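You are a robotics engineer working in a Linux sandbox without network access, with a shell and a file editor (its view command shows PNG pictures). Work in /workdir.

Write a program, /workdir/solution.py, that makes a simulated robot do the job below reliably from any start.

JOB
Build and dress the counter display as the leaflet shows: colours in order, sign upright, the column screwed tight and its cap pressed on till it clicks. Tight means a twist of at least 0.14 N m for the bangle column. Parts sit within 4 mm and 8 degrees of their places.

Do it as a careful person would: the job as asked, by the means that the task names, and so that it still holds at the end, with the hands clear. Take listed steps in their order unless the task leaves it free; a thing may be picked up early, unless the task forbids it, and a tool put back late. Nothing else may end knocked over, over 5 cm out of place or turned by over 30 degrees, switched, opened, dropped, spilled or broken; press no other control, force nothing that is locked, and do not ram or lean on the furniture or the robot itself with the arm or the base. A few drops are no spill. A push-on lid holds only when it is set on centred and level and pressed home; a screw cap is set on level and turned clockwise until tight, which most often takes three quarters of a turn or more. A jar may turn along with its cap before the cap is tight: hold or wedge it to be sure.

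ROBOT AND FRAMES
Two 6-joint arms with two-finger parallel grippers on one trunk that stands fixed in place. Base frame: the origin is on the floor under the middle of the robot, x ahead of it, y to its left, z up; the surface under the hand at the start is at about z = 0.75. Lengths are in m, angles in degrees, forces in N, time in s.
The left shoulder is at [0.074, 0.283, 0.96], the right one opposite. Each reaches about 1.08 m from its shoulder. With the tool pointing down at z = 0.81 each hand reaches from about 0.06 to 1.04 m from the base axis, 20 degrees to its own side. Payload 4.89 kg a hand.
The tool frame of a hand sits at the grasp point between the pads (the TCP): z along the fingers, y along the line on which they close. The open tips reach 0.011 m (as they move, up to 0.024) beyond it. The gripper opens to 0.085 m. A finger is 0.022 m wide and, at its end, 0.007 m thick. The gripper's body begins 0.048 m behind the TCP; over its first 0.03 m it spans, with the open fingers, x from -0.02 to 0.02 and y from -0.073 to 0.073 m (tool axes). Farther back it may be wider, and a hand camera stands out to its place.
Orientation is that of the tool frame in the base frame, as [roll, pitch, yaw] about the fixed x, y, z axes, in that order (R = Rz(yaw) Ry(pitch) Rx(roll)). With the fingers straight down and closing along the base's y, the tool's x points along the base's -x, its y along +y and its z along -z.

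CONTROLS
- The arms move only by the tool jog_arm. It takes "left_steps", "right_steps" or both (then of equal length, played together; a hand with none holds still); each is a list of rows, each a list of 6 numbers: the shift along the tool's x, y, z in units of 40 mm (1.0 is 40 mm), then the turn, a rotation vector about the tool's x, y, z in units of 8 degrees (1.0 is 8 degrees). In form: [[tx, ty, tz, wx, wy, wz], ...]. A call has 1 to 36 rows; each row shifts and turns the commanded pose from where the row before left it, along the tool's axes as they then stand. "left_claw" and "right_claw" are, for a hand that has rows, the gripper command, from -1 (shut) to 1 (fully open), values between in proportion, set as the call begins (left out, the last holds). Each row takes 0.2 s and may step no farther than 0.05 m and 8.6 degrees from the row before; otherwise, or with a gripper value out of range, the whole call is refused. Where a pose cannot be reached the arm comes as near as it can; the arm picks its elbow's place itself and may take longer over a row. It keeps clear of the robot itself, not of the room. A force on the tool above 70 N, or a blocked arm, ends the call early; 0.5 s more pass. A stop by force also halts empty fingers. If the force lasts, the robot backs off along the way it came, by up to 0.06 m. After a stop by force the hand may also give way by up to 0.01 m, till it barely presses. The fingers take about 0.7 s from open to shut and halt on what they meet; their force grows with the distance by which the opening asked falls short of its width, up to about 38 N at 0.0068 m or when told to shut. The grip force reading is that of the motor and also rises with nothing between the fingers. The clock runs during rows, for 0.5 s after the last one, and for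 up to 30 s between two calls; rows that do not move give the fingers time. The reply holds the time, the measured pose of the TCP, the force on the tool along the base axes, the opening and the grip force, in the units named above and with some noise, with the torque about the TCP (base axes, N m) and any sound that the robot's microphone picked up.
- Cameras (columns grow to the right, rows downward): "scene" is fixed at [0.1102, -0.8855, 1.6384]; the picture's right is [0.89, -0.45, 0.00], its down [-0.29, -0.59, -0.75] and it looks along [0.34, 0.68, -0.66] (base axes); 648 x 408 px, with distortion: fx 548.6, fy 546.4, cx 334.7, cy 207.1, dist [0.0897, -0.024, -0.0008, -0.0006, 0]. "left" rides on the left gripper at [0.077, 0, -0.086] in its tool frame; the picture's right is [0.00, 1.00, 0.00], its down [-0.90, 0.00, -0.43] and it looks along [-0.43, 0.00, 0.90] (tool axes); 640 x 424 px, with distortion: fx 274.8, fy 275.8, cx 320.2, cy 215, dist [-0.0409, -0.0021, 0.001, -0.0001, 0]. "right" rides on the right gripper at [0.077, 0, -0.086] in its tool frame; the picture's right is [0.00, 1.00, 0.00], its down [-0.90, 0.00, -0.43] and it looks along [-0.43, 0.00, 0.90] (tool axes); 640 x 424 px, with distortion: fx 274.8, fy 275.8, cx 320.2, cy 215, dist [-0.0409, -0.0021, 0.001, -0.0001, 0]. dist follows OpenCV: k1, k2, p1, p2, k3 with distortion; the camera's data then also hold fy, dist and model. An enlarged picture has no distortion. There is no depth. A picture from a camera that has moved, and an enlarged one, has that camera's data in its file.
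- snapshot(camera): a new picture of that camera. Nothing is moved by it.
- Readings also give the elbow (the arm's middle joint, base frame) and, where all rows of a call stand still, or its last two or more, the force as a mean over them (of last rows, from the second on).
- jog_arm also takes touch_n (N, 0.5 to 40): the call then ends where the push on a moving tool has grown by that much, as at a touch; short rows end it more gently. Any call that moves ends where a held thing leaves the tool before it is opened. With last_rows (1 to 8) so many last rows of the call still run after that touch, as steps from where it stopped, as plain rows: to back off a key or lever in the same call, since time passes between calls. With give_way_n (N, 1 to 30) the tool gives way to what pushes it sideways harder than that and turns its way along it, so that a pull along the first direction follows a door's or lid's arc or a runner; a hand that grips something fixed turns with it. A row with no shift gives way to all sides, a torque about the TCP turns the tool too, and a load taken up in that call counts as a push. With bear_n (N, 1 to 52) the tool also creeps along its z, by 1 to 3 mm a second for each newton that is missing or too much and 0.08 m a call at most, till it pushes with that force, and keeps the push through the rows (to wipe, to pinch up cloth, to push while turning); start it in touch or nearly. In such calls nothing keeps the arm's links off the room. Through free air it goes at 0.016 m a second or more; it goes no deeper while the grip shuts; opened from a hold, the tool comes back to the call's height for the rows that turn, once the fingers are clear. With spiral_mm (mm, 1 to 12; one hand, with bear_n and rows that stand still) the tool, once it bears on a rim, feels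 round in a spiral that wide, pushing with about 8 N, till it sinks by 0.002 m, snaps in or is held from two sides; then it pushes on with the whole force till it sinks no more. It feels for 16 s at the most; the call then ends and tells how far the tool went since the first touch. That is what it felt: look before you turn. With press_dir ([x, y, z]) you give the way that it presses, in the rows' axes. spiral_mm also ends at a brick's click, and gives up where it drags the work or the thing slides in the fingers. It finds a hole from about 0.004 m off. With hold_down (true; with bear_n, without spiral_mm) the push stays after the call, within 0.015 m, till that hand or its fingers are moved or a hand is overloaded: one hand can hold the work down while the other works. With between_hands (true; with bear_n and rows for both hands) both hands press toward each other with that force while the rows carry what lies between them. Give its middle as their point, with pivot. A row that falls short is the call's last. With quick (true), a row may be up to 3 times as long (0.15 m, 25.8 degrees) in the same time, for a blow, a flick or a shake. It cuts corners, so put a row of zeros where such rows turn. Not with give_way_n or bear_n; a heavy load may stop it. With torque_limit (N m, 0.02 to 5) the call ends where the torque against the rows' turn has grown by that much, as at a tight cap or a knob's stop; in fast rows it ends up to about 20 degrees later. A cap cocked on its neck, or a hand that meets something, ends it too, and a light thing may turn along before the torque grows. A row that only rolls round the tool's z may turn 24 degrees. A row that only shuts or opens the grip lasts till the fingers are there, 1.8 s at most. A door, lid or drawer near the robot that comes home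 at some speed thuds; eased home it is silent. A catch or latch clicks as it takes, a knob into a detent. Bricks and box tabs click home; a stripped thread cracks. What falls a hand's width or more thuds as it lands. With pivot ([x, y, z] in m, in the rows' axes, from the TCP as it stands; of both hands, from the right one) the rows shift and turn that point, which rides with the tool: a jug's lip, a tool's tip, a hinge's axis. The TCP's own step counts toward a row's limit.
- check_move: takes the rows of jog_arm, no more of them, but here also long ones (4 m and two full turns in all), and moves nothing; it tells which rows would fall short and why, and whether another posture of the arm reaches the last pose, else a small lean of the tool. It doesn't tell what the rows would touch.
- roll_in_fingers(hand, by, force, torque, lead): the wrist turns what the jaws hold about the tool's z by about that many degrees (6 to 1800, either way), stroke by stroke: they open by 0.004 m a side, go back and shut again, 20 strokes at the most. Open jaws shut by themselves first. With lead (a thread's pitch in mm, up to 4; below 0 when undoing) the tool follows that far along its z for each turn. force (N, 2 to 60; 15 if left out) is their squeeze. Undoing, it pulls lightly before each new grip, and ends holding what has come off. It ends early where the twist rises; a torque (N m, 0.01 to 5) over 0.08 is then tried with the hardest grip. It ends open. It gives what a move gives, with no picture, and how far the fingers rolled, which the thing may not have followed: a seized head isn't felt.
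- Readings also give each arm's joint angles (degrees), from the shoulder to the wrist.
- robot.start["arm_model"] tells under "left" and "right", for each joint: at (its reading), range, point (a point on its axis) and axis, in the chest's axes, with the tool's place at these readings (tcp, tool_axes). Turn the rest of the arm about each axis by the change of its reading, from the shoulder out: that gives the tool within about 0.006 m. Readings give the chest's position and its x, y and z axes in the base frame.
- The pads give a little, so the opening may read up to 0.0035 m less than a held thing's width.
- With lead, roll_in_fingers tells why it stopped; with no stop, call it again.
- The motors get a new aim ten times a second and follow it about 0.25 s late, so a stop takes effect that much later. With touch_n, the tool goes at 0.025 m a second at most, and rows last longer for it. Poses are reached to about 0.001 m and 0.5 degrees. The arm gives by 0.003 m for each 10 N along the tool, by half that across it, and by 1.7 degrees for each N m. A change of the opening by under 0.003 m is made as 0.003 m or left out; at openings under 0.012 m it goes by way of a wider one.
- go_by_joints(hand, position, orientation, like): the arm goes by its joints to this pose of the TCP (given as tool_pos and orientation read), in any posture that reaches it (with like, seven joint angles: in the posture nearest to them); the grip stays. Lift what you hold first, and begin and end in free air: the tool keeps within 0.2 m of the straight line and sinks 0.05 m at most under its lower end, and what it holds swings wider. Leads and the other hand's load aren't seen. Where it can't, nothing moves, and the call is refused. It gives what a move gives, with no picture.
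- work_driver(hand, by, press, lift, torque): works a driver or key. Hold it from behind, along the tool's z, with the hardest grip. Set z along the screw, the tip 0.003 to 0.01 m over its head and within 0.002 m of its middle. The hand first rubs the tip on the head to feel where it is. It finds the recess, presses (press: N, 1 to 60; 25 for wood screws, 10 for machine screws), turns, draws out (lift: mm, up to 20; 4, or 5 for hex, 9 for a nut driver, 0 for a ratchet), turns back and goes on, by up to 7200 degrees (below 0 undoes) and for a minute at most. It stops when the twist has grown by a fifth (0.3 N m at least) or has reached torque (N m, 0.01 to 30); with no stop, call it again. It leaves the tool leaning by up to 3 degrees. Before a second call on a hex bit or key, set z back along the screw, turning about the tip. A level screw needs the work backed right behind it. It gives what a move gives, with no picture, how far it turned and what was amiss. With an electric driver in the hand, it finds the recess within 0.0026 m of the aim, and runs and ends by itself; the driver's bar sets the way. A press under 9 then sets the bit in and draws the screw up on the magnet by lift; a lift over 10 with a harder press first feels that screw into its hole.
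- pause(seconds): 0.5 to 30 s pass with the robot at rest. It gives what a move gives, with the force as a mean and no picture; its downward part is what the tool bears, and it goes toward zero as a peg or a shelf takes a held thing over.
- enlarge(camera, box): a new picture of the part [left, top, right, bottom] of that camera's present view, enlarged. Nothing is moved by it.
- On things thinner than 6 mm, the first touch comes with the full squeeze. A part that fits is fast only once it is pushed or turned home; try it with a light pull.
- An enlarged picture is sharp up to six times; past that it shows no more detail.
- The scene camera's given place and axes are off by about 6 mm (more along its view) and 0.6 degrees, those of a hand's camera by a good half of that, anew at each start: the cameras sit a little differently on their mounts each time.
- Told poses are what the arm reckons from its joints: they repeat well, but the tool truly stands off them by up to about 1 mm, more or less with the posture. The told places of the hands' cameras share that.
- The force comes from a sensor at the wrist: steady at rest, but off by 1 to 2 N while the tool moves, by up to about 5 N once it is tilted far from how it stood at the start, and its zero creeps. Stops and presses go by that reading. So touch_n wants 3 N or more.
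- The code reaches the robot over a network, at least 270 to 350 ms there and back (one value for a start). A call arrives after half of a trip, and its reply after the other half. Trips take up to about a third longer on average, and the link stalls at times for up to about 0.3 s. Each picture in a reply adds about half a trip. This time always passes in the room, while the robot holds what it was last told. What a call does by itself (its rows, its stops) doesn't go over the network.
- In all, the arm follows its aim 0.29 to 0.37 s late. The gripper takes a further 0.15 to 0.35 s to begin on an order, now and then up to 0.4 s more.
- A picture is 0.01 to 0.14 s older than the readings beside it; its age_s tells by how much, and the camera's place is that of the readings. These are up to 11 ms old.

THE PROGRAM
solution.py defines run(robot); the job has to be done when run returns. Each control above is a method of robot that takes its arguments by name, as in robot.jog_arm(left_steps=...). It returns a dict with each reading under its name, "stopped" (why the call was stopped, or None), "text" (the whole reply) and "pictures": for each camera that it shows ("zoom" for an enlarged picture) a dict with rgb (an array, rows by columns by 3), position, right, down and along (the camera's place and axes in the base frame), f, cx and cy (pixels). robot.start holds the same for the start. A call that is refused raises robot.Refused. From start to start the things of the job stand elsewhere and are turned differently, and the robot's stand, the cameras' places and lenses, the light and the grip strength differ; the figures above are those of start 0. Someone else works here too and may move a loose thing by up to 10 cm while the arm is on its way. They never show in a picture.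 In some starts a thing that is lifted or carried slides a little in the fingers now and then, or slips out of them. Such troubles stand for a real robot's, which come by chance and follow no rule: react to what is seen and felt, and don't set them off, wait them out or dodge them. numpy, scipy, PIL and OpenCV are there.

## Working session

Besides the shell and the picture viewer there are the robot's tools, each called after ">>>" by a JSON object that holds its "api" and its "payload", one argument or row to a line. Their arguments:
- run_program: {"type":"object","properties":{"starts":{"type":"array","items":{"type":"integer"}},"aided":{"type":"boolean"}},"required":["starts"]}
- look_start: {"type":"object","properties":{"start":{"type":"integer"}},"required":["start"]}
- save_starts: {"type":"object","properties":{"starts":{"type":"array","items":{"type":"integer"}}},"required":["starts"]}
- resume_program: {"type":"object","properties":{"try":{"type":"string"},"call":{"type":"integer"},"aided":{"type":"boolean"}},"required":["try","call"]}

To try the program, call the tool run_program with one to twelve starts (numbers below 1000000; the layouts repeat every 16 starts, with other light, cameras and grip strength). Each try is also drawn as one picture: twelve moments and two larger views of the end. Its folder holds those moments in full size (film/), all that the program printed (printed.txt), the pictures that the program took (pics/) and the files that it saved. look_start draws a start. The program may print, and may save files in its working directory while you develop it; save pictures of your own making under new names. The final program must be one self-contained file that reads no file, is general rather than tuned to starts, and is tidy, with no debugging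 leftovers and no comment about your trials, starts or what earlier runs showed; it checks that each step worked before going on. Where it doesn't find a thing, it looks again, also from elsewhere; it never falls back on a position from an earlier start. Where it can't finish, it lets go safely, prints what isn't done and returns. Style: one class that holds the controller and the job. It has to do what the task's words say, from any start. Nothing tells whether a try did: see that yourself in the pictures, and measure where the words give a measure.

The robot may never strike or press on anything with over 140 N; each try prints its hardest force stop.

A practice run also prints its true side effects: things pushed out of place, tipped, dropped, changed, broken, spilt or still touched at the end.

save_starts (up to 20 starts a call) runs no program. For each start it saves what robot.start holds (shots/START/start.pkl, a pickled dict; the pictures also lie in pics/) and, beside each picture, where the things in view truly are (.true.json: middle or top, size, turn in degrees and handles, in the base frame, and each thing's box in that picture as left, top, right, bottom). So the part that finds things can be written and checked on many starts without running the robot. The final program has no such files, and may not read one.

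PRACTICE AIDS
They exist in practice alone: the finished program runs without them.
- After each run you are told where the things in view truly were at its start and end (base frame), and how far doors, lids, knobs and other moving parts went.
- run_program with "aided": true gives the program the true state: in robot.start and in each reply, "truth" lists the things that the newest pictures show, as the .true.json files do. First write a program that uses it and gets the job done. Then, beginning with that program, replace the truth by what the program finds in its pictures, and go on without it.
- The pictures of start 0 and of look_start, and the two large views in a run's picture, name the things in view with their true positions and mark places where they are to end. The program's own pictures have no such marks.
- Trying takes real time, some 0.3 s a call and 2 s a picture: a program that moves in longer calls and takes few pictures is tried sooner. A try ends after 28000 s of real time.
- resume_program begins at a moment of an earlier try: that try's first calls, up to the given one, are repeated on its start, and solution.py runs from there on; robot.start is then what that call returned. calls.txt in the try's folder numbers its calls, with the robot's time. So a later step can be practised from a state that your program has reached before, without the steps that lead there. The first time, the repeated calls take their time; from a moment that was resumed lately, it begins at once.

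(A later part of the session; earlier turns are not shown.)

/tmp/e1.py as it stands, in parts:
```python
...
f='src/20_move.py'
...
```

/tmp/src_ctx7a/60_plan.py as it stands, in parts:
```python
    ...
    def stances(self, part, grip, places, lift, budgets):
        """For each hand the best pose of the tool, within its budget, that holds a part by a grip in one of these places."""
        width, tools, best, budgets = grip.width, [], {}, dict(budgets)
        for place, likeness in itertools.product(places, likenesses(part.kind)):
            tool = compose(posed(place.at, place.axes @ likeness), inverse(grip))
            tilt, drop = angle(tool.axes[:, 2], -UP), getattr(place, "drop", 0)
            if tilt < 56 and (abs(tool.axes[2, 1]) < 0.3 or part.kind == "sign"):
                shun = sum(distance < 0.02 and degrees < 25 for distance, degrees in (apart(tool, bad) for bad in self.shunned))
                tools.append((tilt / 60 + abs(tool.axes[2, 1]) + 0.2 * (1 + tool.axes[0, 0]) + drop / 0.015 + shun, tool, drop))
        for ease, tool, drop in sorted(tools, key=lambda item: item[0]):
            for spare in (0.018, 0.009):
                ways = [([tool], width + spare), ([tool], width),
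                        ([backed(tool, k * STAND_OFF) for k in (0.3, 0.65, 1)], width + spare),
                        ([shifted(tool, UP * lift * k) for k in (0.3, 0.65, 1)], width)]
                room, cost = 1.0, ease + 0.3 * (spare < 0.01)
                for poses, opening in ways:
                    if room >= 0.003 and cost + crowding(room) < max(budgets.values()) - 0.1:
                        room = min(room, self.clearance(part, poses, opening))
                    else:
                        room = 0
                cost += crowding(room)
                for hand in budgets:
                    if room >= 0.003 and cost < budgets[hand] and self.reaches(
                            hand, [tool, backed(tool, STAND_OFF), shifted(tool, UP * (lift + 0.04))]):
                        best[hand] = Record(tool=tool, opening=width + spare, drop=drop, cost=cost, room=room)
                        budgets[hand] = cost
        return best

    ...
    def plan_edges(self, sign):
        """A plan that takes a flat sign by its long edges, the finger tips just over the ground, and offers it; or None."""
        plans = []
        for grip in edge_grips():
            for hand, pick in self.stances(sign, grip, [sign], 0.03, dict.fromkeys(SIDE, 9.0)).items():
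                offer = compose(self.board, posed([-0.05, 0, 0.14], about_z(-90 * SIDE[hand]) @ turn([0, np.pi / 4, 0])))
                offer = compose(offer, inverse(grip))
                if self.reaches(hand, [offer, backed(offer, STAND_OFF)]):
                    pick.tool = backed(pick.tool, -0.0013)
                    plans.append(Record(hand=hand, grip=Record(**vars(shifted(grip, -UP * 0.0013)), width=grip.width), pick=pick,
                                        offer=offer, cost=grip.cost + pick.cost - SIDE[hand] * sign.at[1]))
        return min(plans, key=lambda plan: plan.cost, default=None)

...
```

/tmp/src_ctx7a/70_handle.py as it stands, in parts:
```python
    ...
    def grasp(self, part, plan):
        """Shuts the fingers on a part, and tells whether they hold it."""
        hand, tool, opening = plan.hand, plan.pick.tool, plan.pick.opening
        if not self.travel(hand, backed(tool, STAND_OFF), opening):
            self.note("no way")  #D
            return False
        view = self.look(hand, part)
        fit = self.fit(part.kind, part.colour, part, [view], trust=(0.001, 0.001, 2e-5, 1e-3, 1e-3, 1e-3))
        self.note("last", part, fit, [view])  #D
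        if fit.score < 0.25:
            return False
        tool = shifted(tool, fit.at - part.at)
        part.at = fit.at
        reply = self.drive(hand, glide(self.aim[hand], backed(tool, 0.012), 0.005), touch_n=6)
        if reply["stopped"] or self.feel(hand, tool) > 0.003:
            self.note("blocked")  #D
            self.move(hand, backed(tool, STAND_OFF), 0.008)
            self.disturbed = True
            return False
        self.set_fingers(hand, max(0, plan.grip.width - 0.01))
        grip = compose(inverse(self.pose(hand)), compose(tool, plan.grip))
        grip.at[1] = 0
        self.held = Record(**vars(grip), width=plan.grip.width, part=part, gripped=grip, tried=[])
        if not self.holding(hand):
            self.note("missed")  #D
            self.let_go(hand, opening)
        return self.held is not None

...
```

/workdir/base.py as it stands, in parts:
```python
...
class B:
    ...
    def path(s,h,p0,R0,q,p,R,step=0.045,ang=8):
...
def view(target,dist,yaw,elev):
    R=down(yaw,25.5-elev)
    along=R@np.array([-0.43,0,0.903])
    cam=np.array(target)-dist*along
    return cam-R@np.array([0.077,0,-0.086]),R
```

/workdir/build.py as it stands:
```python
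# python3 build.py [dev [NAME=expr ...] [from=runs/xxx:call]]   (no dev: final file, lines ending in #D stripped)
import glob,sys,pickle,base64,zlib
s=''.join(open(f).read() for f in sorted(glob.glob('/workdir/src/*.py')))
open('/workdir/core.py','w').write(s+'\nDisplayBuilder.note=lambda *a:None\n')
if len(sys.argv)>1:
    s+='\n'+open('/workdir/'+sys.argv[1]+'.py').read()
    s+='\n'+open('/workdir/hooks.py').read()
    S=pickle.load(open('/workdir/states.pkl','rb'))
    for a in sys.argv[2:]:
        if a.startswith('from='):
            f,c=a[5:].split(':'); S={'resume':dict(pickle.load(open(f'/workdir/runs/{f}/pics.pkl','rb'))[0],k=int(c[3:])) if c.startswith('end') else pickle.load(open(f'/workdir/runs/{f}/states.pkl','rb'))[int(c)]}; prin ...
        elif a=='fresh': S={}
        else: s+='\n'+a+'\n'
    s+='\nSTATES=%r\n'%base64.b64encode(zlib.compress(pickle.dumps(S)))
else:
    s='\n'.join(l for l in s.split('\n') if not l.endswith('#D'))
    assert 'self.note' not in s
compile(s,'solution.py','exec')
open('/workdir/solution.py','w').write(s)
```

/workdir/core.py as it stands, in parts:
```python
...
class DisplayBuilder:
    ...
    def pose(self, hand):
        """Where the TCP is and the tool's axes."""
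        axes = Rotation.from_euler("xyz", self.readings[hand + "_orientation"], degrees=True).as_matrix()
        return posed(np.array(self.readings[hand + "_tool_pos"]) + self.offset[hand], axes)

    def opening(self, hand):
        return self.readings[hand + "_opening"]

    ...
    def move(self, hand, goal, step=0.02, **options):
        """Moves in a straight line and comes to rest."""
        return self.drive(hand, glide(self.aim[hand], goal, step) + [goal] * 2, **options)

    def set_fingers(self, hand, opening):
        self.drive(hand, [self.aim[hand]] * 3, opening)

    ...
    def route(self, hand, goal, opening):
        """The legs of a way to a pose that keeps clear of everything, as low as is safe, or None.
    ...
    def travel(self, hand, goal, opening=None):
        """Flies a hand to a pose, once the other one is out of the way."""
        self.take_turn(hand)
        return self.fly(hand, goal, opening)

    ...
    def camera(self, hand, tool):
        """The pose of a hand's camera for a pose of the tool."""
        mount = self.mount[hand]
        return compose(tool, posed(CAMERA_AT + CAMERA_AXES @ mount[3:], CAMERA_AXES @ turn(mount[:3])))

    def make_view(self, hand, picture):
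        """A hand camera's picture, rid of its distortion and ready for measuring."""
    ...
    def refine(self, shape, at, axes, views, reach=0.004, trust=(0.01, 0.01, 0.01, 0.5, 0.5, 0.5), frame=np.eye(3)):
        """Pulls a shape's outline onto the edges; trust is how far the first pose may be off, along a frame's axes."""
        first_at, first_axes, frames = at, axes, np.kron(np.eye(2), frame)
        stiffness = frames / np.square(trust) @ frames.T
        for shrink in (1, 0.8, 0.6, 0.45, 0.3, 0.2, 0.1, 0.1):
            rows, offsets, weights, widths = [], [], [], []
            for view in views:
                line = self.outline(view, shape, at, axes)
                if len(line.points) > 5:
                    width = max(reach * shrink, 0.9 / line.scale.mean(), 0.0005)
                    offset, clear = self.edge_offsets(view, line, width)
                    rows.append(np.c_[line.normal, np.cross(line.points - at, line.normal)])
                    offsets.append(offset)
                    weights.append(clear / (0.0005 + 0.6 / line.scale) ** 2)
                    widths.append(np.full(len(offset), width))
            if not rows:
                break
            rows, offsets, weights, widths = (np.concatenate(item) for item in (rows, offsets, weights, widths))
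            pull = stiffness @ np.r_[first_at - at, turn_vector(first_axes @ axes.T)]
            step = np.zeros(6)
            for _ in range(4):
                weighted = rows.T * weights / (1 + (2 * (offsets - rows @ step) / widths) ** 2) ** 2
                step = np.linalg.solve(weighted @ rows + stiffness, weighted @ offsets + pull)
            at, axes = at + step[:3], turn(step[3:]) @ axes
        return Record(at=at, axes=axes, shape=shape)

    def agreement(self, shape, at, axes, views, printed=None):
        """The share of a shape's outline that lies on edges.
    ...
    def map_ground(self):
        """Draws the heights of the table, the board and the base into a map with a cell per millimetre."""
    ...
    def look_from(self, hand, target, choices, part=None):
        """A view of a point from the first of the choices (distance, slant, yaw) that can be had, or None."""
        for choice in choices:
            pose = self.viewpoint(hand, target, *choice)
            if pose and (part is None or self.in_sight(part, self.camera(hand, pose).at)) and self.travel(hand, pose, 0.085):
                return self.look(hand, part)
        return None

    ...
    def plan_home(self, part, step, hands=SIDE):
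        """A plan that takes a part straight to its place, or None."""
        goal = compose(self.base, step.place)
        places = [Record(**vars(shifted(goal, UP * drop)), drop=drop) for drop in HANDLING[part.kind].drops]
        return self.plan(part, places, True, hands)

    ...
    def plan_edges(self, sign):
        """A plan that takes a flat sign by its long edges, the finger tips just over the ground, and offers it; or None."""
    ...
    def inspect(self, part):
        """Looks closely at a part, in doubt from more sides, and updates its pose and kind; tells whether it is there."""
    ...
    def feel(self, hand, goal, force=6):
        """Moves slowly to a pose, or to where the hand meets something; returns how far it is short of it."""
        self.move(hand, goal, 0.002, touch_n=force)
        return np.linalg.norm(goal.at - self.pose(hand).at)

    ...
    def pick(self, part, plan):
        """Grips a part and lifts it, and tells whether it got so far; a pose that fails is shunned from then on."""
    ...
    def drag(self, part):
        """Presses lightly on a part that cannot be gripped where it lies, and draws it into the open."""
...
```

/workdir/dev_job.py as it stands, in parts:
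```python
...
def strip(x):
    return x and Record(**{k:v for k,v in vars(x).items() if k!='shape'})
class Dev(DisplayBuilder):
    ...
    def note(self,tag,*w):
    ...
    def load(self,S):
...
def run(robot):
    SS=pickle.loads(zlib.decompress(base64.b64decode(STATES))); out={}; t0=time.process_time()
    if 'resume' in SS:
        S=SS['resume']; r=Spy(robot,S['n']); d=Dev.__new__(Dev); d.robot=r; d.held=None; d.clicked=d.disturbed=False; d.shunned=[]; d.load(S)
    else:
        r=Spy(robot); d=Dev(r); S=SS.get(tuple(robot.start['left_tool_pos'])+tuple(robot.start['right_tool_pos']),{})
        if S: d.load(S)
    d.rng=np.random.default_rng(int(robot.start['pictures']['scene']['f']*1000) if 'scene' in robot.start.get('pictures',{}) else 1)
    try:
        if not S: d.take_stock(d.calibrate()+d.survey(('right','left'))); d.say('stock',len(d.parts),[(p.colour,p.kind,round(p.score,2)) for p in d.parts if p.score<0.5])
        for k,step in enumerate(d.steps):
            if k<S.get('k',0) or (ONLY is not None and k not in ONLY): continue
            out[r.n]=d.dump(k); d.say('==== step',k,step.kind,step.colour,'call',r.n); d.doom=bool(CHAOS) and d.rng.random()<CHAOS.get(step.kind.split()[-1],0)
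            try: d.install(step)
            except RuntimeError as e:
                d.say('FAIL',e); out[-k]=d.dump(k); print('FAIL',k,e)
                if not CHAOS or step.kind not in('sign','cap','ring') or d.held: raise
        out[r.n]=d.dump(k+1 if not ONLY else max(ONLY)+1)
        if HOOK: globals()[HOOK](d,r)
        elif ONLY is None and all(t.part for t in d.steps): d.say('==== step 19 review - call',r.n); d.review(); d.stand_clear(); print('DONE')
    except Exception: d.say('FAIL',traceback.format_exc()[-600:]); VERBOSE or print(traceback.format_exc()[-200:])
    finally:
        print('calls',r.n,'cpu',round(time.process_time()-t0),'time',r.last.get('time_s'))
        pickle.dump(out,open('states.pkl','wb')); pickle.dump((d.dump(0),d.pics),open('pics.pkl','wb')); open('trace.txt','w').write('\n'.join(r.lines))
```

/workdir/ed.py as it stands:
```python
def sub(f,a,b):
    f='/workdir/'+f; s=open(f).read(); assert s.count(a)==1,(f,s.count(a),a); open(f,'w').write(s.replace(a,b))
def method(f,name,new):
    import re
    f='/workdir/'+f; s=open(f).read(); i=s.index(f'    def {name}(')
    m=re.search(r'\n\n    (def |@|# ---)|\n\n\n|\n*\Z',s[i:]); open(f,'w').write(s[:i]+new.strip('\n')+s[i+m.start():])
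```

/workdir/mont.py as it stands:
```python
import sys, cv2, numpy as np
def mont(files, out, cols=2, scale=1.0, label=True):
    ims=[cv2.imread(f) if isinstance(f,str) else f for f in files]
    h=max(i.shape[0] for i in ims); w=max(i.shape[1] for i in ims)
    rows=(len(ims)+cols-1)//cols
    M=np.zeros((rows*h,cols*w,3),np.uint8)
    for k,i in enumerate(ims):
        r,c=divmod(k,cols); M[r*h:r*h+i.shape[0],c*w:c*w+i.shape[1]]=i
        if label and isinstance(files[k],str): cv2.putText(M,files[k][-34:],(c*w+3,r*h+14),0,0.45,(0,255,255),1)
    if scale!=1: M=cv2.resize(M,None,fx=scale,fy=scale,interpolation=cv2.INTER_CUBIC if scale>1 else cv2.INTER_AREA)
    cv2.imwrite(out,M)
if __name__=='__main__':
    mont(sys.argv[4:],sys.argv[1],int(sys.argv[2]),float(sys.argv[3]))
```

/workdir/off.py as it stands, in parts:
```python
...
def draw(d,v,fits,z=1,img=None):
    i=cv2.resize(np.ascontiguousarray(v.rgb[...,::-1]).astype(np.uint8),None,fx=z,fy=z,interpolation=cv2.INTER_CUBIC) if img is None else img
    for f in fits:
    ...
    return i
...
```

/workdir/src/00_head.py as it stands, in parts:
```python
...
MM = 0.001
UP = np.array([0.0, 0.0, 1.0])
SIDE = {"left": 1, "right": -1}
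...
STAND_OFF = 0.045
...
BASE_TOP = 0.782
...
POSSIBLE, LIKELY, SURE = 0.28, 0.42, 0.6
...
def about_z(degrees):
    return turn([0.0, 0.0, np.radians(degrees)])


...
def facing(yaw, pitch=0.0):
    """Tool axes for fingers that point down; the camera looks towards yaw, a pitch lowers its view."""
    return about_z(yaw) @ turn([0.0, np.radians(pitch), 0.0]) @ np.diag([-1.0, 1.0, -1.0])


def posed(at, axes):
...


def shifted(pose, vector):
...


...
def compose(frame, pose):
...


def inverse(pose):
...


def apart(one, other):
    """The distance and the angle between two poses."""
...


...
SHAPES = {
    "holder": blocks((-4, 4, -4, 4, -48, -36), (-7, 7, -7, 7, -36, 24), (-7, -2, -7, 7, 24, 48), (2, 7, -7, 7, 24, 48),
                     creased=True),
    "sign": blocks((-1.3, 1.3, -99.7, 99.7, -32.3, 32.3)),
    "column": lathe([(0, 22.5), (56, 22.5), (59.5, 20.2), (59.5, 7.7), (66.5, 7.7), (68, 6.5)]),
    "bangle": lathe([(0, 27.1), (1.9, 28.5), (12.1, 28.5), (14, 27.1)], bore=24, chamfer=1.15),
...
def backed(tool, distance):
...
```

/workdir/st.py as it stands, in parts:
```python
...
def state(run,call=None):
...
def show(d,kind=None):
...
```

```bash
cd /workdir; export OMP_NUM_THREADS=1 OPENBLAS_NUM_THREADS=1; cat > t_r2.py <<'E'
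from st import *
d=state('027_start16',743)
part=d.parts[-1]; step=d.steps[11]
plan=d.plan_home(part,step); print(plan.hand,plan.cost,plan.pick.opening)
t=time.time(); L=d.route(plan.hand,backed(plan.pick.tool,STAND_OFF),plan.pick.opening); print(time.time()-t)
for l in L: print(len(l), l and np.round(l[-1].at,3))
t=time.time(); L=d.route('right',posed([0.35,-0.36,1.1],facing(0)),0.085); print(time.time()-t,[len(l) for l in L])
E
python3 t_r2.py; for r in runs/02[137]_start*; do grep -h ">> base" $r/trace.txt 2>/dev/null | awk -v r=$r '{print r,$0}'; done | python3 -c "
import sys,re
n=0
for l in sys.stdin:
    v=[float(x) for x in re.findall(r'-?\d+\.\d*',l.split('base')[1])]; n+=1
    if max(v[:3])<0.5 or abs(v[3])+abs(v[4])>2: print(l.strip()[:150])
print(n)"
```

```text
left 0.5112712339363085 0.040999999999999995
0.11891651153564453
0 []
19 [0.758 0.107 0.953]
4 [0.758 0.107 0.848]
0.02360987663269043 [0, 13, 0]
runs/021_start17    >> base [0.84 0.85 0.86] [-1.18  1.13  0.  ] 0.32
runs/021_start20    >> base [0.76 0.77 0.79] [-3.58 -3.83  0.  ] 1.26
runs/021_start20    >> base [0.71 0.71 0.73] [-1.88 -1.1   0.  ] 0.89
runs/021_start21    >> base [0.77 0.78 0.8 ] [-1.04 -1.72  0.  ] 0.38
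runs/021_start21    >> base [0.8  0.81 0.82] [-0.94  1.77  0.  ] 0.48
runs/021_start23    >> base [0.65 0.65 0.65] [-0.95  1.11  0.  ] 0.23
runs/027_start18    >> base [0.48 0.47 0.51] [ 2.8  -0.66  0.  ] 0.12
runs/027_start18    >> base [0.55 0.55 0.6 ] [-2.67  0.58  0.  ] 0.02
runs/027_start20    >> base [0.08 0.1  0.13] [ 6.29 19.59  0.  ] 5.96
runs/027_start22    >> base [0.88 0.88 0.88] [0.32 1.76 0.  ] 0.01
runs/027_start29    >> base [0.77 0.78 0.8 ] [-0.99  1.16  0.  ] 0.08
runs/027_start31    >> base [0.09 0.06 0.08] [0.12 0.93 0.  ] 0.54
runs/027_start31    >> base [0.08 0.09 0.11] [ 17.57 -16.39  -0.  ] 7.47
runs/027_start31    >> base [0.06 0.14 0.12] [  7.95 -12.24   0.  ] 2.46
runs/027_start31    >> base [0.07 0.08 0.12] [ 4.45 20.35 -0.  ] 5.09
runs/027_start31    >> base [0.07 0.08 0.08] [ 4.44 16.67  0.  ] 5.12
runs/027_start31    >> base [0.07 0.1  0.09] [-8.69  6.29 -0.  ] 3.23
runs/027_start31    >> base [0.08 0.09 0.09] [0.63 7.37 0.  ] 1.88
runs/027_start31    >> base [0.07 0.08 0.07] [ 1.78 -3.72  0.  ] 1.39
316
```

```bash
cd /workdir; export OMP_NUM_THREADS=1 OPENBLAS_NUM_THREADS=1; cat > /tmp/e2.py <<'E'
import sys; sys.path.insert(0,'/workdir')
from ed import *
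method('src/70_handle.py','check_base','''
    def fit_base(self, views, spread):
        """The base's pose that explains some views best, sought so many steps of 3 cm and 8 degrees about its last one."""
        fits, steps = [], range(-spread, spread + 1)
        for x, y, yaw in itertools.product(steps, repeat=3):
            guess = compose(self.base, posed([0.03 * x, 0.03 * y, 0], about_z(8 * yaw)))
            for reach in (0.02,) if spread else (0.003, 0.012, 0.03):
                fit = self.refine(self.base.shape, guess.at, guess.axes, views, reach, (0.02, 0.02, 1e-5, 1e-4, 1e-4, 0.2))
                fit.score = self.agreement(fit.shape, fit.at, fit.axes, views)
                fits.append(fit)
        return max(fits, key=lambda fit: fit.score)

    def check_base(self):
        """Looks whether the base has shifted, and if so carries its pose, and all that is fitted to it, along."""
        views = []
        for slant, yaw in ((8, 0), (25, 60), (25, -60)):
            choices = [(0.3, slant, yaw + more) for more in (0, 30, -30)] + [(0.36, 20, 0)]
            if view := self.look_from(self.active, self.base.at, choices):
                view.screens = [part for part in self.parts if part.at[2] > BASE_TOP]
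                views.append(view)
                fit = self.fit_base(views, 0)
                distance, degrees = apart(fit, self.base)
                self.note("base", round(fit.score, 2), np.round((fit.at - self.base.at) / MM, 2), round(degrees, 2))  #D
                if fit.score > LIKELY and distance < 0.001 and degrees < 0.4:
                    return
        fit = self.fit_base(views, 0)
        if views and fit.score < LIKELY:
            fit = self.fit_base(views, 3)
            self.note("base wide", round(fit.score, 2), np.round((fit.at - self.base.at) / MM, 2), round(apart(fit, self.base)[1], 2))  #D
            self.disturbed = True
        if fit.score > LIKELY:
            change = compose(fit, inverse(self.base))
            for thing in [self.base] + [part for part in self.parts if part.placed]:
                vars(thing).update(vars(compose(change, thing)))
            self.map_ground()
''')
E
python3 /tmp/e2.py; python3 build.py; ls runs/027_start31/pics | wc -l; ./tr.sh 027_start31 "base|====" 100 | head -20; cat off.py | head -40; grep -n "base \[" -B2 runs/027_start31/trace.txt | grep '#' | cut -c1-120 | tail -6
```

```text
576
==== step 0 holder gold call 66
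base [0.51 0.51 0.57] [-1.02 0.13 0. ] 0.03
==== step 1 holder gold call 90
base [0.53 0.53 0.59] [-0.02 -0.08 0. ] 0.07
==== step 2 sign wine call 114
base [0.54 0.54 0.6 ] [ 0.14 -0.63 0. ] 0.09
base [0.09 0.06 0.08] [0.12 0.93 0. ] 0.54
base [0.08 0.09 0.11] [ 17.57 -16.39 -0. ] 7.47
base [0.06 0.14 0.12] [ 7.95 -12.24 0. ] 2.46
base [0.07 0.08 0.12] [ 4.45 20.35 -0. ] 5.09
base [0.07 0.08 0.08] [ 4.44 16.67 0. ] 5.12
base [0.07 0.1 0.09] [-8.69 6.29 -0. ] 3.23
base [0.08 0.09 0.09] [0.63 7.37 0. ] 1.88
==== step 3 column white call 560
base [0.07 0.08 0.07] [ 1.78 -3.72 0. ] 1.39
import pickle,glob,time,numpy as np,cv2
from types import SimpleNamespace as NS
from core import *
from mont import mont
np.set_printoptions(precision=4,suppress=True,linewidth=160)
def load(s,cal=2):
    B0,st,L=pickle.load(open(glob.glob(f'/workdir/runs/00[78]_start{s}/log.pkl')[0],'rb'))
    d=DisplayBuilder(NS(start=st)); V=[]; T={}
    if cal==2: d.mount,d.offset,d.base=pickle.load(open('/workdir/cal.pkl','rb'))[s]
    for tag,h,r,last in L:
        d.readings.update(last); v=d.make_view(h,r['pictures'][h]); v.tag=tag; v.last=last; V.append(v)
        for t in r['truth']: T[(t['name'],tuple(t['centre']))]=t
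    d.B0=B0
    if cal==1:
        d.base=next(b for b in map(d.match_base,V) if b); d.ok=d.solve_mounts(V)
    if cal:
        d.base.shape=SHAPES['base']; d.board=NS(at=d.base.at.copy(),axes=d.base.axes.copy(),shape=SHAPES['board']); d.map_ground()
        d.balance_colours(V); d.fits=[]
    return d,V,list(T.values())
def draw(d,v,fits,z=1,img=None):
    i=cv2.resize(np.ascontiguousarray(v.rgb[...,::-1]).astype(np.uint8),None,fx=z,fy=z,interpolation=cv2.INTER_CUBIC) if img is None else img
    for f in fits:
        for u in d.outline(v,f.shape,f.at,f.axes).pixels: cv2.circle(i,tuple(np.round(((u+0.5)*z-0.5)*8).astype(int)),6,(0,0,255) if getattr(f,'c',0)==0 else (0,255,0),-1,cv2.LINE_AA,3)
    return i
def crop(d,v,f,size=320,mm=110):
    u,dep=d.project(v,f.at); half=mm*1e-3*v.lens[0,0]/dep/2; z=size/2/half
    M=np.array([[z,0,size/2-z*u[0]],[0,z,size/2-z*u[1]]]); i=cv2.warpAffine(np.ascontiguousarray(v.rgb[...,::-1]).astype(np.uint8),M,(size,size),flags=cv2.INTER_CUBIC)
    for p in d.outline(v,f.shape,f.at,f.axes).pixels: cv2.circle(i,tuple(np.round((M@[*p,1])*8).astype(int)),7,(0,0,255),-1,cv2.LINE_AA,3)
    return i
def load2(s,pat='009'):
    st,L,T,(m,o,b,lf)=pickle.load(open(glob.glob(f'/workdir/runs/{pat}_start{s}/log.pkl')[0],'rb'))
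    d=DisplayBuilder(NS(start=st)); d.mount,d.offset,d.base=m,o,b; d.base.shape=SHAPES['base']; d.board=NS(at=b.at,axes=b.axes,shape=SHAPES['board']); d.map_ground(); V=[]; d.fits=[]
    for k,a,p,last in L:
        d.readings.update(last); v=d.make_view(a['camera'],p); v.tag=k; v.last=last; V.append(v)
    d.balance_colours(V[1:11]); d.leaflet=NS(at=lf[0],axes=lf[1],shape=SHAPES['leaflet']); d.aim={h:d.pose(h) for h in SIDE}
    return d,V,T
423-#474 jog_arm right 14 {'right_claw': 1.0} p=[0.5492, 0.0501, 0.9744] F=[0.7, 0.3, 0.9] M=[-0.01, 0.1, 0.0] w=0.0853 
457-#503 jog_arm left 14 {'left_claw': 1.0} p=[0.5494, 0.0505, 0.9716] F=[0.0, 0.6, -0.6] M=[-0.13, 0.01, 0.01] w=0.0853
490-#531 jog_arm left 14 {'left_claw': 1.0} p=[0.5497, 0.0497, 0.9728] F=[0.0, 0.3, -0.2] M=[-0.09, -0.01, -0.02] w=0.08
523-#559 jog_arm left 14 {'left_claw': 1.0} p=[0.5489, 0.05, 0.9735] F=[-0.2, 0.7, -0.6] M=[-0.13, -0.03, 0.01] w=0.0853
636-#655 jog_arm left 8 {} p=[0.4044, 0.2897, 0.8655] F=[-0.1, 0.3, -0.8] M=[-0.05, -0.08, -0.03] w=0.0629 g=0.0  []
637-#656 jog_arm left 11 {'left_claw': 1.0} p=[0.5494, 0.0496, 0.9728] F=[0.3, 1.0, -0.4] M=[-0.16, 0.02, 0.01] w=0.0853
```

```bash
cd /workdir; export OMP_NUM_THREADS=1 OPENBLAS_NUM_THREADS=1; ls runs/027_start31/pics | tail -400 | head -4; grep -E "^56[01] |^55[89] " runs/027_start31/calls.txt; cat > t_b.py <<'E'
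from st import *
import json,os
def pic(run,d,name,hand):
    J=json.load(open(f'/workdir/runs/{run}/pics/{name}.json')); J['rgb']=cv2.imread(f'/workdir/runs/{run}/pics/{name}.png')[...,::-1]
    return J
d=state('027_start31',560)
names=sorted(f[:-4] for f in os.listdir('/workdir/runs/027_start31/pics') if f.endswith('png'))
# picture taken at the state's pose
for n in names:
    J=json.load(open(f'/workdir/runs/027_start31/pics/{n}.json'))
    if 'left' in n and np.linalg.norm(np.array(J['position'])-d.camera('left',d.pose('left')).at)<0.012: print(n)
E
python3 t_b.py
```

```text
252_zoom.json
252_zoom.png
258_left.json
258_left.png
558 1621.8 s jog_arm
559 1625.5 s jog_arm
560 1625.9 s snapshot
561 1631.5 s jog_arm
108_left
137_left
164_left
236_left
267_left
560_left
589_left
618_left
719_left
```

```bash
cd /workdir; export OMP_NUM_THREADS=1 OPENBLAS_NUM_THREADS=1; cat >> t_b.py <<'E'
v=d.make_view('left',pic('027_start31',d,'560_left','left')); v.screens=[p for p in d.parts if p.at[2]>BASE_TOP]
for sp in (0,3):
    t=time.time(); f=d.fit_base([v],sp); print(sp,f.score,(f.at-d.base.at)*1e3,apart(f,d.base),time.time()-t)
cv2.imwrite('v/b.png',draw(d,v,[f],1))
E
python3 t_b.py | tail -2
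```

```text
0 0.0924828450789033 [ 3.6077  8.3916 -0.    ] (np.float64(0.009134268220864005), np.float64(3.368041757153537)) 0.20680809020996094
3 0.55914065862088 [47.1364 22.0846  0.0001] (np.float64(0.05205347696165785), np.float64(14.168227330034773)) 24.562139749526978
```

View /workdir/v/b.png

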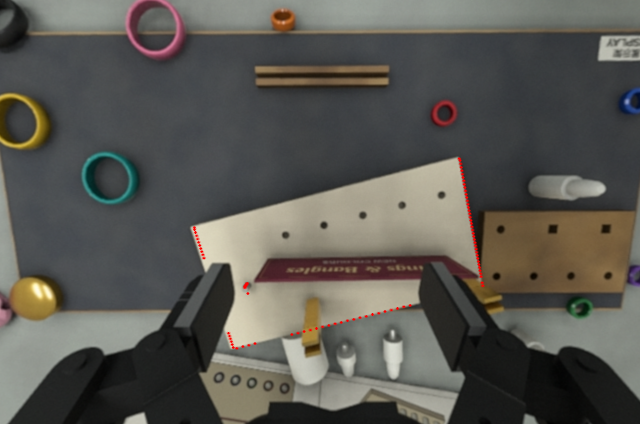

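```bash
cd /workdir; export OMP_NUM_THREADS=1 OPENBLAS_NUM_THREADS=1; cat > hooks.py <<'E'
def tsign(d,r,hand):
    rep=r.snapshot(camera=hand); t=[t for t in rep['truth'] if t['name']=='display sign']
    return t and (t[0]['centre'],t[0]['tilt'],t[0]['yaw'])
def probe_edge(d,r):
    part=[p for p in d.parts if p.kind=='sign'][0]; d.inspect(part); W=SHAPES['sign'].size[2]
    print('sign',part.at,part.axes[:,0])
    for k,(pre,load,short,off) in enumerate([(7,3,10,0),(7,3,10,1.5),(7,3,2,0),(7,3,2,-1.5),(7,8,10,0),(7,8,10,1.5),(7,8,2,0),(7,8,2,-1.5),(12,3,10,0),(12,3,10,2),(12,3,2,0),(12,3,2,-2)]):
        plan=d.plan_edges(part)
        if not plan: print('no plan'); return
        hand=plan.hand; tool=shifted(plan.pick.tool,plan.pick.tool.axes[:,1]*off*MM)
        d.travel(hand,backed(tool,0.02),W+pre*MM); d.feel(hand,backed(tool,-0.008),load)
        z0=d.pose(hand).at[2]-tool.at[2]; f0=d.readings[hand+'_force'][2]; w0=d.opening(hand)
        d.set_fingers(hand,W-short*MM); w1=d.opening(hand); f1=d.readings[hand+'_force']; g=d.readings[hand+'_gripper_force']
        a=d.aim[hand]; d.feel(hand,shifted(a,UP*0.015),25); w2=d.opening(hand); t=tsign(d,r,hand)
        print((pre,load,short,off),hand,'z0 %.1f f0 %.1f w0 %.1f'%(z0*1e3,f0,w0*1e3),'w %.1f'%(w1*1e3),f1,g,'lifted w %.1f'%(w2*1e3),t)
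        d.feel(hand,tool,4); d.set_fingers(hand,W+0.012); d.move(hand,backed(tool,0.04),0.008)
        t=tsign(d,r,hand)
        if not t or np.linalg.norm(np.array(t[0])-part.at)>0.001: d.inspect(part)
E
python3 build.py dev_job from=023_start25:end2 VERBOSE=False 'ONLY=[]' 'HOOK="probe_edge"'; sed -i 's/out\[r.n\]=d.dump(k+1 if not ONLY else max(ONLY)+1)/out[r.n]=d.dump(k+1 if not ONLY else max(ONLY)+1)/' dev_job.py; ls runs | tail -12
```

```text
resume at call 200
023_start29
023_start30
024_start25
025_start25
026_start25
027_start16
027_start18
027_start20
027_start22
027_start29
027_start31
tmp
```

>>> {"api": "resume_program", "payload": {
  "try": "023_start25",
  "call": 200,
  "aided": true
}}

```text
start 25: the program ran to its end; ended at 548 s after 6 calls; force stops 0; side effects: none; picture: runs/028_start25/film.png
truly, at the start (base frame, m): short ring post middle [0.704, 0.098, 0.788], turned -95.0 degrees; resin ring middle [0.387, -0.008, 0.762], turned 86.0 degrees; medium ring post middle [0.72, -0.015, 0.783], turned -18.0 degrees; resin ring middle [0.567, 0.179, 0.767], turned 57.0 degrees; tall ring post middle [0.457, 0.212, 0.802], turned 150.0 degrees; resin ring middle [0.389, 0.238, 0.763], turned 56.0 degrees; medium ring post middle [0.665, 0.194, 0.797], turned -90.0 degrees; resin ring middle [0.536, 0.246, 0.767], turned 178.0 degrees; short ring post middle [0.712, 0.172, 0.788], turned -114.0 degrees; resin ring middle [0.721, 0.307, 0.763], turned -103.0 degrees; sign holder middle [0.61, 0.27, 0.812], turned -90.0 degrees; sign holder middle [0.61, 0.21, 0.812], turned -90.0 degrees; display sign middle [0.445, -0.05, 0.794], turned -90.0 degrees; small resin bangle middle [0.632, -0.385, 0.769], turned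 141.0 degrees; small resin bangle middle [0.388, -0.157, 0.767], turned -170.0 degrees; small resin bangle middle [0.468, -0.319, 0.769], turned 81.0 degrees
truly, at the end (base frame, m): short ring post middle [0.704, 0.098, 0.788], turned -95.0 degrees; resin ring middle [0.387, -0.008, 0.762], turned 86.0 degrees; medium ring post middle [0.72, -0.015, 0.783], turned -18.0 degrees; resin ring middle [0.567, 0.179, 0.767], turned 57.0 degrees; tall ring post middle [0.457, 0.212, 0.802], turned 150.0 degrees; resin ring middle [0.389, 0.238, 0.763], turned 56.0 degrees; medium ring post middle [0.665, 0.194, 0.797], turned -90.0 degrees; resin ring middle [0.536, 0.246, 0.767], turned 178.0 degrees; short ring post middle [0.712, 0.172, 0.788], turned -114.0 degrees; resin ring middle [0.721, 0.307, 0.763], turned -103.0 degrees; sign holder middle [0.64, -0.091, 0.818], turned -90.0 degrees; sign holder middle [0.64, 0.065, 0.818], turned -90.0 degrees; display sign middle [0.507, -0.041, 0.778], turned -90.0 degrees; small resin bangle middle [0.632, -0.385, 0.769], turned 141.0 degrees; small resin bangle middle [0.388, -0.157, 0.767], turned -170.0 degrees; small resin bangle middle [0.468, -0.319, 0.769], turned 81.0 degrees
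sign [ 0.51 -0.04  0.78] [ 0.43 -0.   -0.9 ]
no plan
calls 206 cpu 7 time 547.7
```

```bash
cd /workdir; export OMP_NUM_THREADS=1 OPENBLAS_NUM_THREADS=1; python3 - <<'E'
s=open('hooks.py').read()
s=s.replace("    print('sign',part.at,part.axes[:,0])\n","""    for _ in range(4):
        print('sign',part.at,part.axes[:,0],r.n)
        if abs(part.axes[2,0])>0.99 and d.plan_edges(part): break
        d.drag(part); d.inspect(part)
""")
open('hooks.py','w').write(s)
E
python3 build.py dev_job from=023_start25:end2 VERBOSE=False 'ONLY=[]' 'HOOK="probe_edge"'
```

```text
resume at call 200
```

>>> {"api": "resume_program", "payload": {
  "try": "023_start25",
  "call": 200,
  "aided": true
}}

```text
start 25: the program ran to its end; ended at 1054 s after 199 calls; force stops 0; side effects: none; picture: runs/029_start25/film.png
truly, at the start (base frame, m): short ring post middle [0.704, 0.098, 0.788], turned -95.0 degrees; resin ring middle [0.387, -0.008, 0.762], turned 86.0 degrees; medium ring post middle [0.72, -0.015, 0.783], turned -18.0 degrees; resin ring middle [0.567, 0.179, 0.767], turned 57.0 degrees; tall ring post middle [0.457, 0.212, 0.802], turned 150.0 degrees; resin ring middle [0.389, 0.238, 0.763], turned 56.0 degrees; medium ring post middle [0.665, 0.194, 0.797], turned -90.0 degrees; resin ring middle [0.536, 0.246, 0.767], turned 178.0 degrees; short ring post middle [0.712, 0.172, 0.788], turned -114.0 degrees; resin ring middle [0.721, 0.307, 0.763], turned -103.0 degrees; sign holder middle [0.61, 0.27, 0.812], turned -90.0 degrees; sign holder middle [0.61, 0.21, 0.812], turned -90.0 degrees; display sign middle [0.445, -0.05, 0.794], turned -90.0 degrees; small resin bangle middle [0.632, -0.385, 0.769], turned 141.0 degrees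; small resin bangle middle [0.388, -0.157, 0.767], turned -170.0 degrees; small resin bangle middle [0.468, -0.319, 0.769], turned 81.0 degrees
truly, at the end (base frame, m): short ring post middle [0.704, 0.098, 0.788], turned -95.0 degrees; resin ring middle [0.386, -0.008, 0.762], turned 86.0 degrees; medium ring post middle [0.72, -0.015, 0.783], turned -18.0 degrees; resin ring middle [0.567, 0.179, 0.767], turned 57.0 degrees; tall ring post middle [0.457, 0.212, 0.802], turned 150.0 degrees; resin ring middle [0.389, 0.238, 0.763], turned 56.0 degrees; medium ring post middle [0.665, 0.194, 0.797], turned -90.0 degrees; resin ring middle [0.536, 0.246, 0.767], turned 178.0 degrees; short ring post middle [0.712, 0.172, 0.788], turned -114.0 degrees; resin ring middle [0.721, 0.307, 0.763], turned -104.0 degrees; sign holder middle [0.64, -0.091, 0.818], turned -90.0 degrees; sign holder middle [0.64, 0.065, 0.818], turned -90.0 degrees; display sign middle [0.535, -0.036, 0.783], turned -87.0 degrees; small resin bangle middle [0.632, -0.385, 0.769], turned 141.0 degrees; small resin bangle middle [0.387, -0.157, 0.767], turned -170.0 degrees; small resin bangle middle [0.468, -0.319, 0.769], turned 81.0 degrees
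sign [ 0.51 -0.04  0.78] [ 0.43 -0.   -0.9 ] 206
sign [ 0.54 -0.03  0.78] [-0. -0. -1.] 219
(7, 3, 10, 0) right z0 -3.1 f0 0.5 w0 72.5 w 65.1 [1.6, 0.2, 4.1] 22.6 lifted w 65.1 ([0.539, -0.033, 0.797], 90, -88.0)
(7, 3, 10, 1.5) right z0 -3.1 f0 1.0 w0 72.5 w 65.1 [2.2, -0.3, 3.7] 20.4 lifted w 65.1 ([0.541, -0.033, 0.796], 90, -89.0)
(7, 3, 2, 0) right z0 -2.9 f0 -0.1 w0 72.5 w 65.1 [1.8, -0.2, 4.0] 17.1 lifted w 65.1 ([0.541, -0.032, 0.797], 90, -89.0)
(7, 3, 2, -1.5) right z0 -3.3 f0 1.2 w0 72.5 w 65.1 [1.8, 0.2, 3.9] 17.6 lifted w 65.1 ([0.539, -0.033, 0.797], 91, -88.0)
(7, 8, 10, 0) right z0 -4.2 f0 2.1 w0 72.9 w 65.1 [1.5, 0.2, 6.7] 21.6 lifted w 65.1 ([0.539, -0.033, 0.795], 91, -88.0)
(7, 8, 10, 1.5) right z0 -3.7 f0 2.2 w0 72.5 w 65.1 [0.5, -0.6, 6.7] 21.9 lifted w 65.1 ([0.54, -0.033, 0.796], 91, -88.0)
(7, 8, 2, 0) right z0 -3.4 f0 1.9 w0 72.5 w 65.1 [1.0, -0.1, 6.5] 17.2 lifted w 65.1 ([0.54, -0.034, 0.796], 91, -88.0)
(7, 8, 2, -1.5) right z0 -4.6 f0 8.0 w0 74.0 w 64.8 [3.2, -0.4, 14.6] 17.9 lifted w 64.8 ([0.538, -0.034, 0.792], 91, -88.0)
(12, 3, 10, 0) right z0 -4.9 f0 2.6 w0 77.3 w 65.1 [2.4, -0.2, 7.7] 22.4 lifted w 65.1 ([0.537, -0.034, 0.795], 91, -87.0)
(12, 3, 10, 2) right z0 -4.7 f0 0.6 w0 77.3 w 64.8 [2.9, 0.4, 7.6] 22.2 lifted w 64.8 ([0.539, -0.035, 0.795], 91, -87.0)
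(12, 3, 2, 0) right z0 -4.8 f0 1.6 w0 77.3 w 65.1 [3.3, 0.4, 8.7] 17.9 lifted w 65.1 ([0.536, -0.035, 0.794], 90, -86.0)
(12, 3, 2, -2) right z0 -4.3 f0 0.3 w0 77.3 w 65.1 [4.2, 0.7, 6.1] 17.6 lifted w 65.1 ([0.535, -0.035, 0.795], 91, -87.0)
calls 399 cpu 28 time 1053.7
```

```bash
cd /workdir; export OMP_NUM_THREADS=1 OPENBLAS_NUM_THREADS=1; cat > /tmp/e3.py <<'E'
import sys; sys.path.insert(0,'/workdir')
from ed import *
sub('src/60_plan.py','''                    pick.tool = backed(pick.tool, -0.0013)
                    plans.append(Record(hand=hand, grip=Record(**vars(shifted(grip, -UP * 0.0013)), width=grip.width), pick=pick,
                                        offer=offer, cost=grip.cost + pick.cost - SIDE[hand] * sign.at[1]))
''','''                    pick.opening, pick.sink = grip.width + 0.009, 0.008
                    cost = grip.cost + pick.cost - SIDE[hand] * sign.at[1]
                    plans.append(Record(hand=hand, grip=grip, pick=pick, offer=offer, cost=cost))
''')
sub('src/60_plan.py','drop=drop, cost=cost, room=room)','drop=drop, sink=0, cost=cost, room=room)')
sub('src/60_plan.py','the finger tips just over the ground, and offers it','the finger tips sunk to the ground, and offers it')
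sub('src/70_handle.py','''        self.set_fingers(hand, max(0, plan.grip.width - 0.01))
''','''        if plan.pick.sink:
            self.feel(hand, backed(tool, -plan.pick.sink), 4)
        self.set_fingers(hand, max(0, plan.grip.width - 0.01))
''')
E
python3 /tmp/e3.py; python3 build.py; ./tr.sh 027_start29 . 130 | sed -n '/step 14/,/step 15/p' | head -20; ./tr.sh 027_start18 . 130 | sed -n '/step 8/,/step 9/p' | grep -v "^fits\|^seat\|^holes\|^base" | head -30; python3 - <<'E'
from st import *
d=state('027_start29',-14); show(d,'ring')
d=state('027_start18',-8); show(d,'cap')
d=state('027_start20',-2); show(d,'sign')
E
```

```text
==== step 14 ring red call 797
fits [0.76]
inspect ring red s0.76 tilt0.9 moved[-0.05 0.28 -0.14] err[-0.43 0.24 -0.14] t0
off [-141.4 1.3 -33.4] 0.0
plan ('left', True, 0, 0.0, 0.8, 6, 5, 0.001)
last ring red s0.82 tilt0.0 moved[ 0.06 0.05 -0. ] err[-0.37 0.29 -0. ] t0
CHAOS drop 6 14 [-126. 126. 89.]
again
base [0.8 0.8 0.82] [ 0.28 -0.23 0. ] 0.08
lost
fits [0.79]
inspect ring red s0.79 tilt90.4 moved[ 0.53 0.3 -0.22] err[-0.01 0.08 -0.16] t90
off [-46. 13.2 -25.6] 89.6
plan
FAIL the red ring cannot be gripped where it lies
==== step 15 ring orange call 860
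==== step 8 cap gold call 515
inspect cap gold s0.00 tilt21.7 moved[-0.01 -3.88 9.8 ]
inspect cap gold s0.88 tilt0.2 moved[ 0.16 -0.27 0.44]
off [-154.9 -319.8 -91.6] 0.0
plan ('right', False, 15, 1.3, 2.2, 7, 7, 0.0)
last cap gold s0.83 tilt0.0 moved[ 0.56 -0.01 0. ]
held cap gold s0.80 tilt0.2 [ 0.46 0. -0. ] 0.0 [1.16 0.83 0.83 0.63 0.83 0.83 0.82 0.83]
inspect cap gold s0.82 tilt0.1 moved[0.01 0.35 0.3 ]
off [-145.9 -213. -79.6] 0.0
plan ('right', True, 0, 0.0, 0.6, 6, 6, 0.0)
last cap gold s0.79 tilt0.0 moved[ 0.47 -0.09 0. ]
CHAOS drop 10 17 [ -44. -179. 93.]
again
lost
inspect cap gold s0.75 tilt1.6 moved[-0.12 0.45 0.07]
off [ -19. -114.7 -74.9] 1.6
plan ('right', True, 0, 0.0, 0.4, 12, 6, 0.0)
last cap gold s0.77 tilt1.6 moved[-0.13 -0.02 -0. ]
held cap gold s0.62 tilt0.1 [-0.52 0. 0. ] 0.0 [0.95 0.71 0.7 0.6 0.69 0.27 0.7 0.69]
again
held cap gold s0.68 tilt0.4 [-0.43 0. 0. ] 0.0 [0.79 0.53 0.53 0.61 0.54 0.32 0.53 0.53]
spiral [-0.7 -4.1 13.8]
again
held cap gold s0.62 tilt6.1 [-6.99 0. 3.06] 6.1 [0.6 0.42 0.43 0.61 0.42 0.24 0.42 0.41]
spiral [ 0.5 -3.7 11.3]
again
held cap gold s0.75 tilt1.0 [-0.57 0. -0.85] 5.3 [0.48 0.77 0.77 0.59 0.77 0.24 0.77 0.76]
inspect cap gold s0.81 tilt0.1 moved[-0.1 0.13 0.21]
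off [ 35.2 -113.3 -74.6] 0.1
plan ('right', True, 0, 0.0, 0.4, 12, 6, 0.0)
ring red [-86. 138.  -7.] [0.76 0.65 0.01] [ 0.01  0.   -1.  ] 0.79
ring orange [-197.   23.  -14.] [-0.  0.  1.] [-0.89  0.46 -0.  ] 0.55
ring green [-156.  359.  -14.] [-0.  0.  1.] [-0.67  0.74 -0.  ] 0.52
ring blue [-110.  125.  -14.] [ 0. -0.  1.] [ 0.58 -0.82 -0.  ] 0.53
ring purple [-214.  296.  -26.] [-0.03  0.11  0.99] [-0.23  0.97 -0.11] 0.56
cap gold [  67. -220.  -13.] [ 0.01 -0.01 -1.  ] [-0.55  0.84 -0.01] 0.81
sign wine [103.  38. -20.] [ 0.96  0.09 -0.25] [-0.25 -0.02 -0.97] 0.55
```

```bash
cd /workdir; export OMP_NUM_THREADS=1 OPENBLAS_NUM_THREADS=1; cat pv.py | head -30; python3 - <<'E'
import pickle,numpy as np,cv2
from mont import mont
S,P=pickle.load(open('runs/027_start18/pics.pkl','rb'))
L=[p for p in P if p[2].kind=='cap' and p[2].score>0.1]
print([(p[0],p[1],round(p[2].score,2),round(p[2].axes[2,2],1)) for p in L][:24])
sel=[L[i] for i in (5,6,8,9,10,11)]
im=[cv2.resize(cv2.imdecode(p[5],1),(400,265)) for p in sel]
cv2.imwrite('v/b.png',np.vstack([np.hstack(im[:3]),np.hstack(im[3:])])); print([(p[0],p[1]) for p in sel])
E
```

```text
# python3 pv.py run idx... : overlays of noted fits
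from off import *
import sys
def loadp(run):
    S,P=pickle.load(open(f'/workdir/runs/{run}/pics.pkl','rb'))
    d=DisplayBuilder.__new__(DisplayBuilder); vars(d).update({k:v for k,v in S.items() if k not in('k','n')}); d.held=None
    d.leaflet.shape=SHAPES['leaflet']; d.base.shape=SHAPES['base']; d.board.shape=SHAPES['board']; d.map_ground(); d.parts=[]; out=[]
    for n,tag,fit,prior,hand,png,lens,told,op,t,others in P:
        rgb=cv2.imdecode(png,1)[...,::-1]; d.pose=lambda h:shifted(told,d.offset[h]); d.readings[hand+'_opening']=op
        v=d.make_view(hand,dict(rgb=rgb,f=lens[0,0],fy=lens[1,1],cx=lens[0,2],cy=lens[1,2]))
        fit.shape=SHAPES[fit.kind]
        for o in others: o.shape=SHAPES[o.kind]
        v.screens=[o for o in others+[d.base,d.board] if o.shape.distance(inward(o,np.linspace(fit.at,v.at,20))).min()<max(fit.shape.size)/2+0.01]
        out.append(NS(n=n,tag=tag,fit=fit,prior=prior,view=v,truth=t,others=others))
    return d,out
if __name__=='__main__':
    d,P=loadp(sys.argv[1]); sel=sys.argv[2:]; I=[]
    for p in P:
        if not sel or str(p.n) in sel or p.tag in sel or p.fit.kind.split()[0] in sel:
            i=draw(d,p.view,[p.fit]); i=cv2.resize(i,(640,424)); cv2.putText(i,f'{p.n} {p.tag} {p.fit.score:.2f}',(5,22),0,.7,(255,255,0),2); I.append(i)
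    mont(I,'v/a.png',3 if len(I)<=9 else 4,1 if len(I)<=6 else .75)
[(530, 'inspect', np.float64(0.88), np.float64(1.0)), (530, 'inspect', np.float64(0.88), np.float64(1.0)), (532, 'last', np.float64(0.83), np.float64(1.0)), (538, 'held', np.float64(0.8), np.float64(1.0)), (546, 'inspect', np.float64(0.82), np.float64(1.0)), (546, 'inspect', np.float64(0.82), np.float64(1.0)), (548, 'last', np.float64(0.79), np.float64(1.0)), (608, 'inspect', np.float64(0.75), np.float64(1.0)), (608, 'inspect', np.float64(0.75), np.float64(1.0)), (610, 'last', np.float64(0.77), np.float64(1.0)), (617, 'held', np.float64(0.62), np.float64(1.0)), (647, 'held', np.float64(0.68), np.float64(1.0)), (679, 'held', np.float64(0.62), np.float64(1.0)), (710, 'held', np.float64(0.75), np.float64(1.0)), (718, 'inspect', np.float64(0.81), np.float64(1.0)), (718, 'inspect', np.float64(0.81), np.float64(1.0)), (720, 'last', np.float64(0.81), np.float64(1.0)), (727, 'held', np.float64(0.75), np.float64(1.0)), (757, 'held', np.float64(0.76), np.float64(1.0)), (789, 'held', np.float64(0.63), np.float64(1.0)), (820, 'held', np.float64(0.76), np.float64(1.0)), (828, 'inspect', np.float64(0.83), np.float64(1.0)), (828, 'inspect', np.float64(0.83), np.float64(1.0)), (830, 'last', np.float64(0.78), np.float64(1.0))]
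[(546, 'inspect'), (548, 'last'), (608, 'inspect'), (610, 'last'), (617, 'held'), (647, 'held')]
```

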